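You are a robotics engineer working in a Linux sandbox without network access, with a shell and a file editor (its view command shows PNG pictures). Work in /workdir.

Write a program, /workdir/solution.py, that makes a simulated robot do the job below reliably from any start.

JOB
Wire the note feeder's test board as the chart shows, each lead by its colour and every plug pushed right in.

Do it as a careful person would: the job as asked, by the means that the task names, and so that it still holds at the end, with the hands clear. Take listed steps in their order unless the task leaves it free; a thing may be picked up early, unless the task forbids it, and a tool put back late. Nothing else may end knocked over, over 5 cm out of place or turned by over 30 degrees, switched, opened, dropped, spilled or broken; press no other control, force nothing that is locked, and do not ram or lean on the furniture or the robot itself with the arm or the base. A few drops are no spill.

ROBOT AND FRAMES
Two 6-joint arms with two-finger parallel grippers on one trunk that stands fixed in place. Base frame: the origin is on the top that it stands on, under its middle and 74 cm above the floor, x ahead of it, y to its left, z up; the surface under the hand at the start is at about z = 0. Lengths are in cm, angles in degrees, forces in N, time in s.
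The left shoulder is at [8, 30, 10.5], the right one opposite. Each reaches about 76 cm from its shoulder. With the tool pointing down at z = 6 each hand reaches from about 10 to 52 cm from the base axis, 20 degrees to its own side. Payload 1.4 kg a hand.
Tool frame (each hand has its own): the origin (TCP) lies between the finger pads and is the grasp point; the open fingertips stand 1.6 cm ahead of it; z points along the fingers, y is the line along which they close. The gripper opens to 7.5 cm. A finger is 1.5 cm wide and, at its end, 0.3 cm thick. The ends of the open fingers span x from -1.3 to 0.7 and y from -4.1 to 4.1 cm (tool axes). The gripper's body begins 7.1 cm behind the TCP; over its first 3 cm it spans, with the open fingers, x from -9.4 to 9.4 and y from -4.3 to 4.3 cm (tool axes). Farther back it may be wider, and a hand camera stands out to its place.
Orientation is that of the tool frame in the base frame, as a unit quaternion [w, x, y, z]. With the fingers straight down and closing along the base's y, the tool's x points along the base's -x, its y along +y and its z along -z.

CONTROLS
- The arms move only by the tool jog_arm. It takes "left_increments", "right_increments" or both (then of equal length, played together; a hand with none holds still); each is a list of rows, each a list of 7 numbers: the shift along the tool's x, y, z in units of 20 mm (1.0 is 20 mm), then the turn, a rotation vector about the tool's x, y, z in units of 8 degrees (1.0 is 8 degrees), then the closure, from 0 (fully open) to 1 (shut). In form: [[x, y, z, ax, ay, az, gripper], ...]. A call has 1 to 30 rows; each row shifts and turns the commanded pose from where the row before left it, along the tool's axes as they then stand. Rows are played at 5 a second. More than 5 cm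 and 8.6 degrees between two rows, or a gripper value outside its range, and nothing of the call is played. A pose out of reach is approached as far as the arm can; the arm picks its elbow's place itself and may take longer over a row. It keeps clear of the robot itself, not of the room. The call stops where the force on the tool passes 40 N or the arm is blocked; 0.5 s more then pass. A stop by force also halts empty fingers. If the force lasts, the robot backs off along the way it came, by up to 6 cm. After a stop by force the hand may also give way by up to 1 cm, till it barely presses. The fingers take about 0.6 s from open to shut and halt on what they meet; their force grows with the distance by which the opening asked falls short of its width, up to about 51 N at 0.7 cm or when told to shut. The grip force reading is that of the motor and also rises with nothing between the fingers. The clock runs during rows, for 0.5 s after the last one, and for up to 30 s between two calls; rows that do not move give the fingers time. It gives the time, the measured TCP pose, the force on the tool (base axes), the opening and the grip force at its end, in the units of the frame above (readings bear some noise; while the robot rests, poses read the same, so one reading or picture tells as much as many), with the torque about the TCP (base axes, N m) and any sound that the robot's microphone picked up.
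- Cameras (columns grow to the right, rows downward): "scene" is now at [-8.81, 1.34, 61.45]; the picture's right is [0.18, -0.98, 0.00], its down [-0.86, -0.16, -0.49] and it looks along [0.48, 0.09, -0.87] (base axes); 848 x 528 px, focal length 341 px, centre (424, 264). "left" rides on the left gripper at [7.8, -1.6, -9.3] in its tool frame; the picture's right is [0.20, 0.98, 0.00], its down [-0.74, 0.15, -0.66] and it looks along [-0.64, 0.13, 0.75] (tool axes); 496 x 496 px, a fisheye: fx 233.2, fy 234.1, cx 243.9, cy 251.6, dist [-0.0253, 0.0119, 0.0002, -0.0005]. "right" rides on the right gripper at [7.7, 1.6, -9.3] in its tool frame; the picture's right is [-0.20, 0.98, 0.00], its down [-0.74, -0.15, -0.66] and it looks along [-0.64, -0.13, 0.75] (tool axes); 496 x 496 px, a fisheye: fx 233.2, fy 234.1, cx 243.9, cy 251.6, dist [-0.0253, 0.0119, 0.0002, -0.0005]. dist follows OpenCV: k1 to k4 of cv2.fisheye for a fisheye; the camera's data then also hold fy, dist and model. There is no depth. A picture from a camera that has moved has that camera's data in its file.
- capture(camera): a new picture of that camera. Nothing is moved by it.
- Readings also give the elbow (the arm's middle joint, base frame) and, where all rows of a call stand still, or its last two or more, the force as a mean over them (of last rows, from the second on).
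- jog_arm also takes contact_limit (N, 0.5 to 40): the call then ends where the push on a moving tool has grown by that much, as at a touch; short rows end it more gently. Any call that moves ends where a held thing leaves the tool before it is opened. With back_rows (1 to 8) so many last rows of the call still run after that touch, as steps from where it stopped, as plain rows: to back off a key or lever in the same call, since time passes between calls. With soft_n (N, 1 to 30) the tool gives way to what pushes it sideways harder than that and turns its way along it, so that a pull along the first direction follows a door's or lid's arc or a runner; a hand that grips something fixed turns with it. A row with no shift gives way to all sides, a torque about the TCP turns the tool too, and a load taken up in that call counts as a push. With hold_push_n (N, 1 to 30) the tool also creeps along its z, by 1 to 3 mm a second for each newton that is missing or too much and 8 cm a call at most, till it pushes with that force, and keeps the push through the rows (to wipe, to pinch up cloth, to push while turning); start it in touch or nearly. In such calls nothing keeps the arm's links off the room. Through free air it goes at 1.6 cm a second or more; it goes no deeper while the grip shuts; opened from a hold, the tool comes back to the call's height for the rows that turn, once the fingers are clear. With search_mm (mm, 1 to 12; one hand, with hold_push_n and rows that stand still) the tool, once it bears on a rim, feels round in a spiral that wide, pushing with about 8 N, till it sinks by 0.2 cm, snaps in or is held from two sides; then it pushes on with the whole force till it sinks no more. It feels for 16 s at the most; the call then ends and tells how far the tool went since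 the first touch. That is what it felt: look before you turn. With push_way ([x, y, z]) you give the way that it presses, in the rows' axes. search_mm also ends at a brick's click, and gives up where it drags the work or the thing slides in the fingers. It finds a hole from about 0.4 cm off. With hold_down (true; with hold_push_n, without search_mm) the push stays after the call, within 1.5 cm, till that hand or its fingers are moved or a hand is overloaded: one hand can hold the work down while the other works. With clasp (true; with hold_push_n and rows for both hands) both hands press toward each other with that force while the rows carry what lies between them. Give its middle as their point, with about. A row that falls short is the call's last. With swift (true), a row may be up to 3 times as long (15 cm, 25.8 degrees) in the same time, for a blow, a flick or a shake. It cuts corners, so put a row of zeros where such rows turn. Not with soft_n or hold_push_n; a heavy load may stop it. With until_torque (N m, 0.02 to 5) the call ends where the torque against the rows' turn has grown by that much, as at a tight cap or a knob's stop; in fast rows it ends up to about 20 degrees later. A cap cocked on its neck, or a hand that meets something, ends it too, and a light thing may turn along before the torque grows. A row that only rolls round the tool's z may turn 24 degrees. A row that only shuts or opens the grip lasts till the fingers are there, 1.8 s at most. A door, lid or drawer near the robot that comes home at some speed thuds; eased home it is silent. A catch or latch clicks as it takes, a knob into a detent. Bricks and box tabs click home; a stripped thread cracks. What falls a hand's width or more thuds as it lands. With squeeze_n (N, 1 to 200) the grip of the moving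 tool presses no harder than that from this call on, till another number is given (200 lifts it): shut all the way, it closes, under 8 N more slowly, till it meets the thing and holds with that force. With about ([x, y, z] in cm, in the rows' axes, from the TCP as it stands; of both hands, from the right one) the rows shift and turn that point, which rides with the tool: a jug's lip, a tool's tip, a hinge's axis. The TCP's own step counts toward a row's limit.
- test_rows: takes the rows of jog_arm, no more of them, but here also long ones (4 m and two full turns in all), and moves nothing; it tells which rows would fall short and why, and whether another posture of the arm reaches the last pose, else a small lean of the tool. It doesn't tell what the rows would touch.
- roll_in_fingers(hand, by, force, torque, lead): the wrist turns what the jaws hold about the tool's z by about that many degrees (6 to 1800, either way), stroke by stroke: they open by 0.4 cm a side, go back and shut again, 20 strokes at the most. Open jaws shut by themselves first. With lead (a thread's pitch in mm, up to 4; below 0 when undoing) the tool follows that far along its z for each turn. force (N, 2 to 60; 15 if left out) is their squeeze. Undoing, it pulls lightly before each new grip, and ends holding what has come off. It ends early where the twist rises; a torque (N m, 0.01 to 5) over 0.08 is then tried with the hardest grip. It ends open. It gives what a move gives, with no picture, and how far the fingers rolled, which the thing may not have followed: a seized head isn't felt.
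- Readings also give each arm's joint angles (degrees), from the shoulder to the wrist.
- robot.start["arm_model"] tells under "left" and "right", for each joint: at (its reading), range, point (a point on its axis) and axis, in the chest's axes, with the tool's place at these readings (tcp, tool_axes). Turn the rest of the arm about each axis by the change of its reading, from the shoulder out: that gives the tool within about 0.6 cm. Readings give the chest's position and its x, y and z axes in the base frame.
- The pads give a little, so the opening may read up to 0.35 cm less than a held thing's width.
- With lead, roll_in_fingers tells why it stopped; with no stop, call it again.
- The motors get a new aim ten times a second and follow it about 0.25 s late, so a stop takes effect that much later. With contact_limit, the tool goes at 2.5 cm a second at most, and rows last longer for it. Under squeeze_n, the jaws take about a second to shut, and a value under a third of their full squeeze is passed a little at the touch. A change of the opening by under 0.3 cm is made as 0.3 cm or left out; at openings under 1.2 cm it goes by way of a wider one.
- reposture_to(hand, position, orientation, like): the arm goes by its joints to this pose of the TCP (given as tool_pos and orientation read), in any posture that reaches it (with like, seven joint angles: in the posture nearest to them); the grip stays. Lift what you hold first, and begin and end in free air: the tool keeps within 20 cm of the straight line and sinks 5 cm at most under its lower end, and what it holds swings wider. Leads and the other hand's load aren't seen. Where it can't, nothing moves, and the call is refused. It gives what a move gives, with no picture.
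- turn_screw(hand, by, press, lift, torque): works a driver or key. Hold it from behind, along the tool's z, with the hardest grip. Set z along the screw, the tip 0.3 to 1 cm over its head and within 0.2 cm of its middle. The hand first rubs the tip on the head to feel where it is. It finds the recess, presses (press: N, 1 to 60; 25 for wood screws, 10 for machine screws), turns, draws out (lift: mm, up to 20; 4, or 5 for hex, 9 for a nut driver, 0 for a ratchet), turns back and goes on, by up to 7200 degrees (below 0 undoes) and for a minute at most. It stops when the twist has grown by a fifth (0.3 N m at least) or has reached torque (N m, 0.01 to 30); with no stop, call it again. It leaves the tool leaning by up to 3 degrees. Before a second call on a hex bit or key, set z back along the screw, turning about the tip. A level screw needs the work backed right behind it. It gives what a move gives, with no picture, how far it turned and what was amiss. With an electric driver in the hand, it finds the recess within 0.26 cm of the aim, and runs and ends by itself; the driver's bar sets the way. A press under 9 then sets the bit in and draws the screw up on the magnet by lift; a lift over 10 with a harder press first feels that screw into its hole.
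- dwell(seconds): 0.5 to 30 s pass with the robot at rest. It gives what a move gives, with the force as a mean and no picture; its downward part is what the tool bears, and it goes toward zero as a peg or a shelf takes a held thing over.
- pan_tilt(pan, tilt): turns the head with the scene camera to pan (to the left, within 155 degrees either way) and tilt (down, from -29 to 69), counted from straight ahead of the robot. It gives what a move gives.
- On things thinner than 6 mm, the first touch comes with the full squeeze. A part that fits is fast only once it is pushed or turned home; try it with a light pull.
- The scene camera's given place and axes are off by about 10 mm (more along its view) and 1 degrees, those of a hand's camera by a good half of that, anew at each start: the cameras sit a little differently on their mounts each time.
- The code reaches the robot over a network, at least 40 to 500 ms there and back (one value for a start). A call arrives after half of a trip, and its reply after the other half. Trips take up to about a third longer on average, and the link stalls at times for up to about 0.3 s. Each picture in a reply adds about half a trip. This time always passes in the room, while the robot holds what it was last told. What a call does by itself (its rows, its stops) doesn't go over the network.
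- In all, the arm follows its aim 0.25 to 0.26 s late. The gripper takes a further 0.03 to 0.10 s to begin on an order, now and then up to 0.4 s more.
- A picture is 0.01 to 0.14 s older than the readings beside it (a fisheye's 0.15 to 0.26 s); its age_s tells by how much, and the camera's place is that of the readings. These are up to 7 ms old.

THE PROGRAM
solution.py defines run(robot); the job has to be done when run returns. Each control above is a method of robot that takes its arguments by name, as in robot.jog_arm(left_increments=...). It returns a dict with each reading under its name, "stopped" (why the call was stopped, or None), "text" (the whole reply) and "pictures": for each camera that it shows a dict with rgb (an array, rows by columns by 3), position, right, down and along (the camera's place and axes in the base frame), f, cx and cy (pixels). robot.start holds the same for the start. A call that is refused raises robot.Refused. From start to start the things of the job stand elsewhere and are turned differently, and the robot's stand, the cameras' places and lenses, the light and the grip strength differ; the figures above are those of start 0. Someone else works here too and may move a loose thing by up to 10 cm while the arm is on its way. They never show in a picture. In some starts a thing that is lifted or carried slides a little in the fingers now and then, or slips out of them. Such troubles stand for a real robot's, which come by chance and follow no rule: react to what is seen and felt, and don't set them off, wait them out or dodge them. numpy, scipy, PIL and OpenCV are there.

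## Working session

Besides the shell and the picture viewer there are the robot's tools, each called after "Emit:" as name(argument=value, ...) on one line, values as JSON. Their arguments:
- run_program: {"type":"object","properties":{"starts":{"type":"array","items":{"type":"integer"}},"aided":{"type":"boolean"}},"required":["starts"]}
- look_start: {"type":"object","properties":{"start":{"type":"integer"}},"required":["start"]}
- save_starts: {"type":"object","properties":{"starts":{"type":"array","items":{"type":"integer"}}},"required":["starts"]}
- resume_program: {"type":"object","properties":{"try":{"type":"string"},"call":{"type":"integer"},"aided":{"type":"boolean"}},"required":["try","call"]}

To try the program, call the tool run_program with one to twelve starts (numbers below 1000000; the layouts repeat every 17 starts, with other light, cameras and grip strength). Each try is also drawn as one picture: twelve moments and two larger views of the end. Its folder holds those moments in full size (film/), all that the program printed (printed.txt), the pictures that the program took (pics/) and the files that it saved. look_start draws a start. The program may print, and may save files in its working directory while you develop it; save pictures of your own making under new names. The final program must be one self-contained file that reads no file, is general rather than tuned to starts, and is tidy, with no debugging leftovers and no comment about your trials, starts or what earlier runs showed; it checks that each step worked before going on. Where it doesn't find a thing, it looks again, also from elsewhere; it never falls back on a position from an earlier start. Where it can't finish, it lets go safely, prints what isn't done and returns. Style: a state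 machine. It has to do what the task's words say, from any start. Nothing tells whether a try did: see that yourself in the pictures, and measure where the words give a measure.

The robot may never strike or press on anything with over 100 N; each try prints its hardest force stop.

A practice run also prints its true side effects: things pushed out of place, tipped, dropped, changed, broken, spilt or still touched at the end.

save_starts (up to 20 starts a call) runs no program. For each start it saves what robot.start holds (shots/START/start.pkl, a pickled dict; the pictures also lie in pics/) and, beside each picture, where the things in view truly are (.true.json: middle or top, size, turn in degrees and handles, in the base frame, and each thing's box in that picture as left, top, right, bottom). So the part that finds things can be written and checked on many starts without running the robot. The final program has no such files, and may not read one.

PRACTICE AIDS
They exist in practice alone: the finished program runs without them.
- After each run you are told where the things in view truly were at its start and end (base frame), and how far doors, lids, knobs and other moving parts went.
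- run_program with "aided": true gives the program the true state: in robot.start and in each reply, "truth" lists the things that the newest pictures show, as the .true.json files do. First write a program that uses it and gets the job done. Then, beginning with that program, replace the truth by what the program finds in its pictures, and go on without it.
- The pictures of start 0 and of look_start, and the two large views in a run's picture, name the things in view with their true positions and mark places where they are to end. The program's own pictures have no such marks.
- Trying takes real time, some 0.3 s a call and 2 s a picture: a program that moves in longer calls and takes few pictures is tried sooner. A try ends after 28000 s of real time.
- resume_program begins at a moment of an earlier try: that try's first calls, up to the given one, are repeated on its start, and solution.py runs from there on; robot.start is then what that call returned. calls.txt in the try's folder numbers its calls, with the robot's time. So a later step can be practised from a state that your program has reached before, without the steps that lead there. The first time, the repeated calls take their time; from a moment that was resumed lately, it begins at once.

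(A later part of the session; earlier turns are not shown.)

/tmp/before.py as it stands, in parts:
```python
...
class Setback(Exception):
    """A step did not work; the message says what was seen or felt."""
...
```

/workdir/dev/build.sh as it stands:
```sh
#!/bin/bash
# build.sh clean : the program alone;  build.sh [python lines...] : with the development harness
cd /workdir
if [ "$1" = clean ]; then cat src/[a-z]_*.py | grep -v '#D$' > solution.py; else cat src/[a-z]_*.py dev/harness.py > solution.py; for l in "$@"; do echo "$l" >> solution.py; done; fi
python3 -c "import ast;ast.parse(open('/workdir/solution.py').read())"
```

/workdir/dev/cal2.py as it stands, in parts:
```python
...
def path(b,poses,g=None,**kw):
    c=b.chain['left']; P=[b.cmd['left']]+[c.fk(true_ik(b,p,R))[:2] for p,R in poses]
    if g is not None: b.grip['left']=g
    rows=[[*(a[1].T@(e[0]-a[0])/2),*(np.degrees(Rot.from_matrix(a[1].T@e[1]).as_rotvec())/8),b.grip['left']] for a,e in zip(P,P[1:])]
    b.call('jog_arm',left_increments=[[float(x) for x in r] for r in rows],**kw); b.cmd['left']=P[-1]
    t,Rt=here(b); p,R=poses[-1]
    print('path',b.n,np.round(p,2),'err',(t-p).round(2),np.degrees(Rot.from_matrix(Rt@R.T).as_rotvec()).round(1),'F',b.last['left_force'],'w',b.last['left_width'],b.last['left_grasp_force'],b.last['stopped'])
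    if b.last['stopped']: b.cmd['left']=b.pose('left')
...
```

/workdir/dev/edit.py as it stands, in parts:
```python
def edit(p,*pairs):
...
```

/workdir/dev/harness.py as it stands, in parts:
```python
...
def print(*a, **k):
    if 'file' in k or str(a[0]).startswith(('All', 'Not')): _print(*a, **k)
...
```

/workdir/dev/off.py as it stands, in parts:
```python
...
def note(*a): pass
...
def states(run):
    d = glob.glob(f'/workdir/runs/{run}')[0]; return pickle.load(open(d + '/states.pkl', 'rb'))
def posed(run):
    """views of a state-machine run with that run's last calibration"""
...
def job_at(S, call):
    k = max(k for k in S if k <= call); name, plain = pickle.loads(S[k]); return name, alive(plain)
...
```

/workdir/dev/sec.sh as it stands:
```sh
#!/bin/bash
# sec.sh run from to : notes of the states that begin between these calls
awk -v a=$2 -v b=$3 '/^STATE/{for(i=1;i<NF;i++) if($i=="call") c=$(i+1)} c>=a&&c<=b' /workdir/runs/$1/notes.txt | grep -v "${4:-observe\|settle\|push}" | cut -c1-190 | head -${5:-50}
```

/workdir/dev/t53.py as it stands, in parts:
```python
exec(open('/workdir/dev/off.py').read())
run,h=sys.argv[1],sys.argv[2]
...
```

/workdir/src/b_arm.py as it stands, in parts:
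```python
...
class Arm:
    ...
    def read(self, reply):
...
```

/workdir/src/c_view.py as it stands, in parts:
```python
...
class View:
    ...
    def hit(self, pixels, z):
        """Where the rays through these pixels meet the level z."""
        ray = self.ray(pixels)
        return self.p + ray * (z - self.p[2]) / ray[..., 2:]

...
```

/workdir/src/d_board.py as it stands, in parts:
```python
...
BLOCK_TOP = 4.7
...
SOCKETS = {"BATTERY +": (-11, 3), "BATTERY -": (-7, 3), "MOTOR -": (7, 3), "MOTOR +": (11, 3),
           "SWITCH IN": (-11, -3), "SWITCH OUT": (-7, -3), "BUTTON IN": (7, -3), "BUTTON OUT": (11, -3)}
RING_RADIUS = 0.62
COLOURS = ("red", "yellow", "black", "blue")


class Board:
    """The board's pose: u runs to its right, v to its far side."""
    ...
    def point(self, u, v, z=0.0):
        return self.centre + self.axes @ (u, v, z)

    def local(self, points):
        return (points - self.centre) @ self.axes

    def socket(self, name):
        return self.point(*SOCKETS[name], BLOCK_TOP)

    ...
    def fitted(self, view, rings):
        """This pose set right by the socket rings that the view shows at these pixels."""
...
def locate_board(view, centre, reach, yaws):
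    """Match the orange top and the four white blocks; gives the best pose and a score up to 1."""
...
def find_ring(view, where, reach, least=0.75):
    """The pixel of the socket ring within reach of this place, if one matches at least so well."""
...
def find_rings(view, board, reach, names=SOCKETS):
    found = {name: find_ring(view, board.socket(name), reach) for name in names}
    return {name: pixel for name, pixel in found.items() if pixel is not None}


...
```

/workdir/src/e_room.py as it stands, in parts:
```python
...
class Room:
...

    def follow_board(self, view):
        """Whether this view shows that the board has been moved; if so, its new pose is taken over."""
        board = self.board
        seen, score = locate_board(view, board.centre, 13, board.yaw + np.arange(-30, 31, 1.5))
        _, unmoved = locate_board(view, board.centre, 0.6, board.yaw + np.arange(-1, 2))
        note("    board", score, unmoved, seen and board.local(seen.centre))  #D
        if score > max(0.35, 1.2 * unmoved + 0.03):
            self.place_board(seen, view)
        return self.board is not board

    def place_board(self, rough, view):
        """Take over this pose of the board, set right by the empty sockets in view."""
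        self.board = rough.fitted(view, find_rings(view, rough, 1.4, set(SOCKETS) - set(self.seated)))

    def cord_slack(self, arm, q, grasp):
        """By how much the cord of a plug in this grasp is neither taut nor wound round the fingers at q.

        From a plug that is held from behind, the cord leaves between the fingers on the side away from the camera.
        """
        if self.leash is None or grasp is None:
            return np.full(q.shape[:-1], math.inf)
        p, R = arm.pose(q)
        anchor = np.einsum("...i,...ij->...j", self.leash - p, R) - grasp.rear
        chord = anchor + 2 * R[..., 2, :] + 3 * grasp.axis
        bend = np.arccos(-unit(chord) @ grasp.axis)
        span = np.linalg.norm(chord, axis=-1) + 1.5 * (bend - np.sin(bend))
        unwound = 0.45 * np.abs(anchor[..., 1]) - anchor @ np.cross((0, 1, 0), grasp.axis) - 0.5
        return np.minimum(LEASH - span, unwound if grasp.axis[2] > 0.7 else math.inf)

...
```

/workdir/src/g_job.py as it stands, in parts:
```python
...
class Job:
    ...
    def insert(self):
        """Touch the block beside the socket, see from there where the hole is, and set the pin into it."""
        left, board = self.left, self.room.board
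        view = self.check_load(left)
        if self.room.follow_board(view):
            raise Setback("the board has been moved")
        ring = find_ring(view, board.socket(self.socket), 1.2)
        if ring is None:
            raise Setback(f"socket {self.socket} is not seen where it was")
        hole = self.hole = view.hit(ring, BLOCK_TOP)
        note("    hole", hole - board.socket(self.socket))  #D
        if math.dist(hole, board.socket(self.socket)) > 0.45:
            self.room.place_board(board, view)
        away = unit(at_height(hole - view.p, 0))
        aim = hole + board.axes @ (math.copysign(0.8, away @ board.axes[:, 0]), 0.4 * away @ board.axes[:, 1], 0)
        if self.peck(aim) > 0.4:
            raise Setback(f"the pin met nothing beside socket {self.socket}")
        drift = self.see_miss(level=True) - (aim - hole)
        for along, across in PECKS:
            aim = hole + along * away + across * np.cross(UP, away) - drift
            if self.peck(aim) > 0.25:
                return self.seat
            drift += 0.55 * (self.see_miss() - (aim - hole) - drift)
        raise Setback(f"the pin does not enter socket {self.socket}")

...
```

```bash
cd /workdir; bash dev/sec.sh 037_start309 560 570 "settle\|push" 30; grep -a "  board" runs/037_start309/notes.txt | cut -c1-80 | awk '{printf "%s/%s ", $2,$3}'; echo; grep -a calibrated runs/037_start309/notes.txt | cut -c1-250; bash dev/sec.sh 037_start313 500 530 "settle\|push" 50
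```

```text
STATE insert red SWITCH IN call 560 t 955.9
    observe 562 red [0.91 0.77 0.62] 41 [ 0.13  0.02 -0.06] [ 0.01  0.58 -0.  ]
    observe 562 red [0.9  0.76 0.66] 41 [ 0.31 -0.   -0.16] [ 2.42  8.49 -0.08]
    load [0.29 0.02 1.01] 65.13 0.0 width 1.12 quality 0.47 0.5
    board 0.55 0.39 [ 2.99 -0.37  0.  ]
SETBACK insert the board has been moved
STATE recover red SWITCH IN call 562 t 956.8
STATE approach red SWITCH IN call 565 t 960.3
  approach -61.26 [-29.23 -17.61 120.58  53.33  92.55  -0.96]
STATE insert red SWITCH IN call 566 t 964.1
    observe 568 red [0.83 0.8  0.63] 40 [ 0.17  0.15 -0.14] [ 0.68 -0.7   0.  ]
    observe 568 red [0.86 0.82 0.64] 40 [ 0.34  0.3  -0.28] [-0.26  0.59 -0.  ]
    load [0.31 0.01 0.99] 65.46 0.0 width 1.12 quality 0.5 0.53
    board 0.37 0.35 [0. 0. 0.]
    hole [-0.03 -0.07 -0.  ]
    peck [0.29 0.81 0.  ] depth 0.01 [-2.2  0.2  7.4] truth (array([-0.01,  5.89, -1.3 ]), 0)
    observe 570 red [0.84 0.81 0.67] 40 [ 0.18  0.15 -0.14] [ 1.11 -1.52 -0.01]
    miss [0.5  0.81 0.  ] True tilt [0.78 0.72] truth (array([-0.9 ,  0.41,  0.  ]), 3)
    peck [-0.21  0.    0.  ] depth 0.33 [-0.4  1.5  4.3] truth (array([-0.9 ,  0.41,  0.  ]), 3)
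0.62/0.61 0.65/0.64 0.48/0.48 0.41/0.41 0.11/0.06 0.11/0.1 0.65/0.64 0.45/0.44 0.41/0.39 0.16/0.13 0.2/0.15 0.55/0.54 0.45/0.44 0.22/0.16 0.46/0.45 0.43/0.44 0.4/0.3 0.55/0.39 0.37/0.35 0.01/0.0 0.46/0.46 0.41/0.37 0.62/0.6 0.54/0.55 0.49/0.49 0.44/0.43 
  calibrated left 14 87 0.54 [ 0.72 -0.38 -0.94 -0.68 -0.08  0.62 -0.    0.   -0.4  -1.28 -1.92  1.53  0.    0.    0.   -0.15 -0.39  0.    0.04  0.19 -0.11 -0.16  0.07]
  calibrated right 12 95 0.51 [ 0.57  0.2  -0.43  0.32 -0.2  -0.27 -0.17  0.56 -0.03  0.9   1.49  1.21  0.36 -0.23  0.25 -0.17 -0.79 -0.01 -0.1   0.12 -0.08  0.29  0.11]
STATE find red BATTERY + call 504 t 801.3
    board 0.58 0.56 [-0.93  0.19  0.  ]
    observe 506 blue [0.99 0.89 0.72] 44 [-0.02 -0.03 -0.08] [3.   1.09 1.19]
    observe 506 blue [0.87 0.8  0.65] 44 [ 0.02  0.04 -0.28] [13.94  2.46 -5.38]
    observe 506 blue [0.49 0.39 0.36] 44 [-0.26 -0.19  0.04] [ 2.55  0.93 -4.93]
    observe 506 blue [0.48 0.46 0.45] 44 [-0.27 -0.09  0.03] [ 3.6   1.31 -5.99]
    observe 506 red [0.98 0.94 0.8 ] 44 [-0.01  0.05  0.17] [-10.21  -3.72   4.88]
    observe 506 red [0.43 0.41 0.26] 40 [ 0.01 -0.17 -0.08] [3.1  1.79 1.3 ]
    observe 506 red [0.39 0.37 0.36] 44 [0.14 0.13 0.03] [3.14 1.81 3.15]
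    observe 506 red [0.52 0.49 0.41] 42 [-0.47  0.38 -0.04] [-1.33 -0.49  6.66]
  look_over left [35.65 52.8   0.  ] 506 {'blue': [([41.0, 58.1, 0.6], 1.9), ([38.7, 57.3, 0.5], 1.62)], 'red': [([37.0, 58.4, 0.6], 2.01)]}
    board 0.39 0.34 [-1.79 -0.21  0.  ]
    observe 508 blue [0.98 0.89 0.77] 42 [-0.07  0.05 -0.06] [2.92 1.06 0.75]
    observe 508 blue [0.84 0.8  0.62] 42 [ 0.19 -0.04 -0.17] [ 8.73 -0.    5.83]
    observe 508 blue [0.49 0.42 0.35] 26 [ 0.36 -0.12  0.09] [4.92 1.79 6.76]
    observe 508 blue [0.41 0.4  0.51] 38 [ 0.32 -0.08  0.16] [10.01 -0.   13.18]
    observe 508 red [0.98 0.94 0.83] 44 [-0.05  0.38  0.06] [-3.51 -2.03 -5.67]
    observe 508 red [0.55 0.53 0.46] 21 [ 0.24  0.27 -0.04] [-1.45 -1.22  4.48]
    observe 508 red [0.51 0.43 0.51] 40 [ 0.41 -0.02 -0.01] [-0.02 -0.01  7.98]
  look_over left [36.97 58.44  0.59] 508 {'blue': [([40.9, 58.2, 0.6], 1.87), ([38.6, 57.5, 0.5], 1.61)], 'red': [([36.9, 58.5, 0.7], 2.12)]}
STATE pick red BATTERY + call 508 t 808.3
  pick left [36.88 58.49  0.65] [-0.41  0.91 -0.05] -1 0 176.95 cost 1.81 False
    observe 512 red [0.96 0.93 0.78] 40 [ 0.05 -0.07  0.03] [-1.9  -0.87 -0.26]
    belief left [36.9  58.47  0.6 ] [-0.41  0.91 -0.08] truth [ 0.08  0.04 -0.12]
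    observe 515 red [0.87 0.85 0.76] 36 [ 0.11 -0.04 -0.02] [-1.26 -0.52  0.45]
    belief left [37.03 58.41  0.62] [-0.41  0.91 -0.1 ] truth [ 0.12  0.17 -0.09]
    down [0.53 0.06 0.63] [2.4 0.3 7.6]
SETBACK pick the left hand shut to 0.0 cm, not on a plug's body
STATE recover red BATTERY + call 520 t 826.7
STATE find red BATTERY + call 525 t 833.2
    board 0.25 0.23 [-1.19 -0.14  0.  ]
    observe 527 blue [0.87 0.82 0.62] 44 [-0.01  0.   -0.04] [ 1.78  0.65 -0.2 ]
    observe 527 blue [0.73 0.7  0.58] 44 [ 0.06  0.04 -0.06] [ 4.08 -0.    2.08]
    observe 527 blue [0.46 0.45 0.4 ] 44 [-0.29  0.02 -0.02] [ 0.25  0.09 -7.8 ]
    observe 527 blue [0.31 0.31 0.36] 44 [-0.21 -0.02 -0.03] [-1.48  0.    5.26]
    observe 527 red [0.98 0.83 0.75] 44 [-0.02  0.01  0.14] [-3.1  -1.79 -4.4 ]
    observe 527 red [0.51 0.47 0.26] 44 [0.16 0.07 0.08] [6.05 3.49 4.82]
    observe 527 red [0.52 0.5  0.31] 42 [ 0.08 -0.04 -0.02] [-0.42 -0.35 -0.75]
    observe 527 red [0.37 0.35 0.44] 23 [ 0.8 -0.2 -0. ] [ 2.32  1.34 19.35]
  look_over left [36.88 58.49  0.  ] 527 {'blue': [([40.9, 58.2, 0.6], 1.87), ([38.7, 57.4, 0.6], 1.6)], 'red': [([36.5, 58.5, 0.6], 2.03)]}
STATE pick red BATTERY + call 527 t 837.1
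  pick left [36.52 58.53  0.63] [-0.43  0.9  -0.03] -1 0 178.52 cost 2.33 False
    observe 531 red [0.97 0.92 0.8 ] 40 [ 0.05 -0.09  0.08] [-3.23 -1.53  0.95]
    belief left [36.53 58.5   0.56] [-0.45  0.89 -0.07] truth [ 0.04  0.06 -0.15]
    observe 534 red [0.9  0.84 0.78] 36 [ 0.11 -0.07  0.03] [-1.19 -0.69 -1.31]
    belief left [36.64 58.43  0.62] [-0.43  0.9  -0.09] truth [ 0.1   0.18 -0.09]
    down [-0.32  0.06  0.11] [ 0.5 -0.7  2.1]
    observe 540 red [0.78 0.76 0.52] 23 [-0.    0.04 -0.11] [-2.32 -1.18 -0.81]
    observe 540 red [0.8  0.77 0.51] 23 [-0.09  0.16 -0.24] [-1.63 -0.86 -0.89]
    load [-0.67 -0.01  1.22] 164.54 -0.01 width 1.12 quality 0.3 0.31
```

```bash
cd /workdir; grep -a -A12 "board 0.4 0.3 " runs/037_start309/notes.txt | grep -av observe | cut -c1-200; cat > /tmp/bm.py <<'E'
import glob,re,numpy as np
for d in sorted(glob.glob('/workdir/runs/03[467]_*')):
    st=None
    for l in open(d+'/notes.txt',errors='ignore'):
        if l.startswith('STATE'): st=l.split()[1],re.search(r'call (\d+)',l).group(1)
        m=re.match(r'\s+board ([-\d.]+) ([-\d.]+) (.*)',l)
        if m:
            a,b=float(m.group(1)),float(m.group(2))
            if a>0.3 and a>1.12*b+0.02: print(d[-12:],st,a,b,m.group(3),'TAKEN' if a>max(0.35,1.2*b+0.03) else '')
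E
python3 /tmp/bm.py
```

```text
    board 0.4 0.3 [-3.01 -0.23  0.  ]
  look_over left [33.54 63.56  0.62] 514 {'red': [([33.7, 63.7, 0.6], 2.0)], 'blue': [([41.9, 64.1, 0.6], 1.9), ([45.7, 63.0, 0.6], 1.51)]}
STATE pick red BATTERY + call 514 t 877.4
  pick left [33.68 63.7   0.59] [0.15 0.99 0.01] -1 0 172.67 cost -0.25 False
s/034_start9 ('plan', '92') 0.53 0.41 [ 2.42 -0.13  0.  ] TAKEN
s/034_start9 ('plan', '92') 0.45 0.26 [-3.96  0.56  0.  ] TAKEN
s/034_start9 ('find', '97') 0.41 0.24 [4.15 0.86 0.  ] TAKEN
s/034_start9 ('find', '226') 0.43 0.33 [-2.06 -0.52  0.  ] TAKEN
s/034_start9 ('find', '244') 0.37 0.29 [-1.7  -1.08  0.  ] 
s/034_start9 ('find', '276') 0.63 0.54 [-1.76 -0.48  0.  ] 
s/034_start9 ('find', '310') 0.36 0.27 [-2.29 -1.14  0.  ] TAKEN
s/034_start9 ('find', '466') 0.36 0.23 [-3.65  0.66  0.  ] TAKEN
s/034_start9 ('find', '505') 0.51 0.25 [ 5.71 -0.08  0.  ] TAKEN
036_start204 ('find', '450') 0.42 0.35 [-2.09 -0.34  0.  ] 
036_start209 ('insert', '636') 0.45 0.19 [-1.01 -2.49  0.  ] TAKEN
036_start211 ('insert', '701') 0.32 -0.01 [-9.16 -4.38  0.  ] 
036_start211 ('insert', '712') 0.52 -0.05 [-8.89 -4.05  0.  ] TAKEN
036_start211 ('find', '1446') 0.38 0.3 [-2.12  0.12  0.  ] 
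036_start211 ('find', '1565') 0.48 0.37 [-1.82  0.06  0.  ] TAKEN
036_start212 ('insert', '119') 0.33 0.23 [0. 0. 0.] 
036_start212 ('insert', '293') 0.31 0.23 [0. 0. 0.] 
036_start215 ('find', '475') 0.45 0.38 [-1.82  0.05  0.  ] 
037_start309 ('find', '510') 0.4 0.3 [-3.01 -0.23  0.  ] TAKEN
037_start309 ('insert', '560') 0.55 0.39 [ 2.99 -0.37  0.  ] TAKEN
037_start313 ('insert', '668') 0.5 0.38 [-0.16 -1.23  0.  ] TAKEN
037_start313 ('find', '712') 0.32 0.25 [2.4  0.11 0.  ] 
```

```bash
cd /workdir; python3 - <<'E'
import sys; sys.path.insert(0,'/workdir/dev'); from edit import edit
edit('e_room.py',
(('    def follow_board(self','    def cord_slack'),
'''    def rings(self, view, board):
        """The empty sockets that this view shows about where they would be with this pose of the board."""
        return find_rings(view, board, RING_REACH, [name for name in SOCKETS if name not in self.seated])

    def follow_board(self, view):
        """Whether this view shows that the board has been moved; if so, its new pose is taken over.

        A part of the board can match in the wrong place, so the sockets have to bear the new pose out.
        """
        board = self.board
        seen, score = locate_board(view, board.centre, 13, board.yaw + np.arange(-30, 31, 1.5))
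        _, unmoved = locate_board(view, board.centre, 0.6, board.yaw + np.arange(-1, 2))
        note("    board", score, unmoved, seen and board.local(seen.centre))  #D
        if score > max(0.25, 1.05 * unmoved):
            rings = self.rings(view, seen)
            gain = len(rings) - len(self.rings(view, board))
            if gain > 0 or gain == 0 and score > max(0.35, 2 * unmoved):
                self.board = seen.fitted(view, rings)
                note("    moved", gain, board.local(self.board.centre))  #D
        return self.board is not board

'''))
edit('d_board.py',("RING_RADIUS = 0.62\n","RING_RADIUS = 0.62\nRING_REACH = 1.2                                  # how far from its place a socket is sought\n"))
edit('g_job.py',
("""        ring = find_ring(view, board.socket(self.socket), 1.2)
        if ring is None:
            raise Setback(f"socket {self.socket} is not seen where it was")
        hole = self.hole = view.hit(ring, BLOCK_TOP)
""","""        rings = self.room.rings(view, board)
        if self.socket not in rings:
            raise Setback(f"socket {self.socket} is not seen where it was")
        hole = self.hole = view.hit(rings[self.socket], BLOCK_TOP)
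"""),
("self.room.place_board(board, view)","self.room.board = board.fitted(view, rings)"))
E
cd dev; cat > t55.py <<'E'
exec(open('/workdir/dev/off.py').read())
import collections
tot=collections.Counter()
for run in sys.argv[1:]:
    A,V,log,B,TB=posed(run); S=states(run); last=None
    for v in V:
        if not v.arm: continue
        k=max(k for k in S if k<v.call); name,J=job_at(S,k)
        if name not in('plan','find','insert'): continue
        if name=='insert' and k==last: continue
        last=k; room=J.room; B0=room.board
        if run.endswith('309') and 514<k<563: B0=B
        room.board=B0
        if room.follow_board(v): print(run,v.call,name,'TAKEN',B0.local(room.board.centre),room.board.yaw-B0.yaw)
        tot[name]+=1
        if name=='insert':
            out=[]
            for d in ((4,0,0),(-4,0,0),(0,6,0),(0,-6,0),(2,1,3),(-7,5,-8)):
                room.board=Board(*B0.point(*d[:2])[:2],B0.yaw+d[2]); took=room.follow_board(v)
                err=math.dist(room.board.socket(J.socket),B0.socket(J.socket)); found=J.socket in room.rings(v,room.board)
                out.append('ok' if err<1 else 'WRONG' if found else 'lost'); tot[out[-1]]+=1
            if set(out)!={'ok'}: print(run,v.call,J.socket,out)
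print(tot)
E
(python3 t55.py 037_start309 037_start313 036_start204 > /tmp/a.txt 2>&1 &) ; timeout 560 python3 t55.py 037_start310 036_start212 036_start215 2>&1 | tail -40; sleep 10; cat /tmp/a.txt
```

```text
036_start212 547 SWITCH IN ['lost', 'ok', 'lost', 'lost', 'lost', 'ok']
Counter({'ok': 140, 'find': 37, 'insert': 24, 'plan': 6, 'lost': 4})
```

```bash
sleep 20; cat /tmp/a.txt; cd /workdir; python3 dev/pv.py 036_start212 547 -m left -c 1 -s 1.3
```

```text
Counter({'ok': 162, 'find': 60, 'insert': 27, 'plan': 6})
[547]
```

View /tmp/m.png

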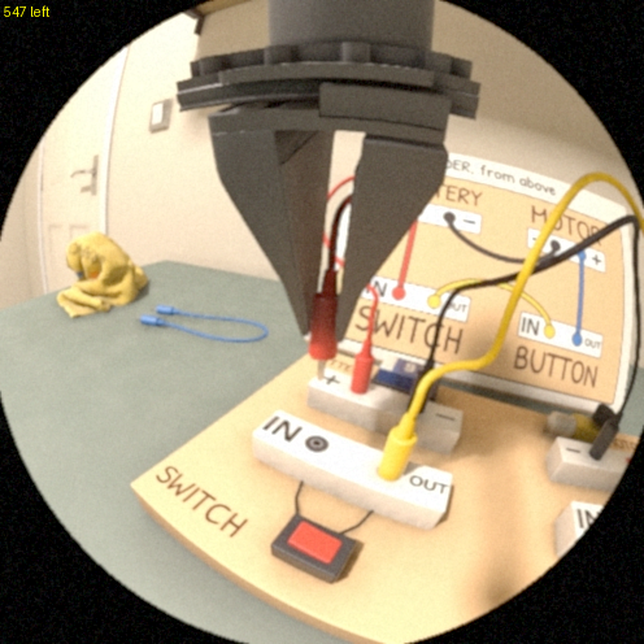

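```bash
cd /workdir; bash dev/build.sh clean; python3 dev/lint.py; grep -n "note(\|#D\|keep_\|truth\|checkpoint\|restrict\|\.tag" solution.py; awk 'length>120{print NR": "length}' solution.py; wc -l solution.py; rm -rf /tmp/src_038; cp -r src /tmp/src_038; cp solution.py /tmp/sol_038.py; df -h /workdir | tail -1
```

```text
1860 solution.py
/dev/vda        252G  5.8G   76G   8% /
```

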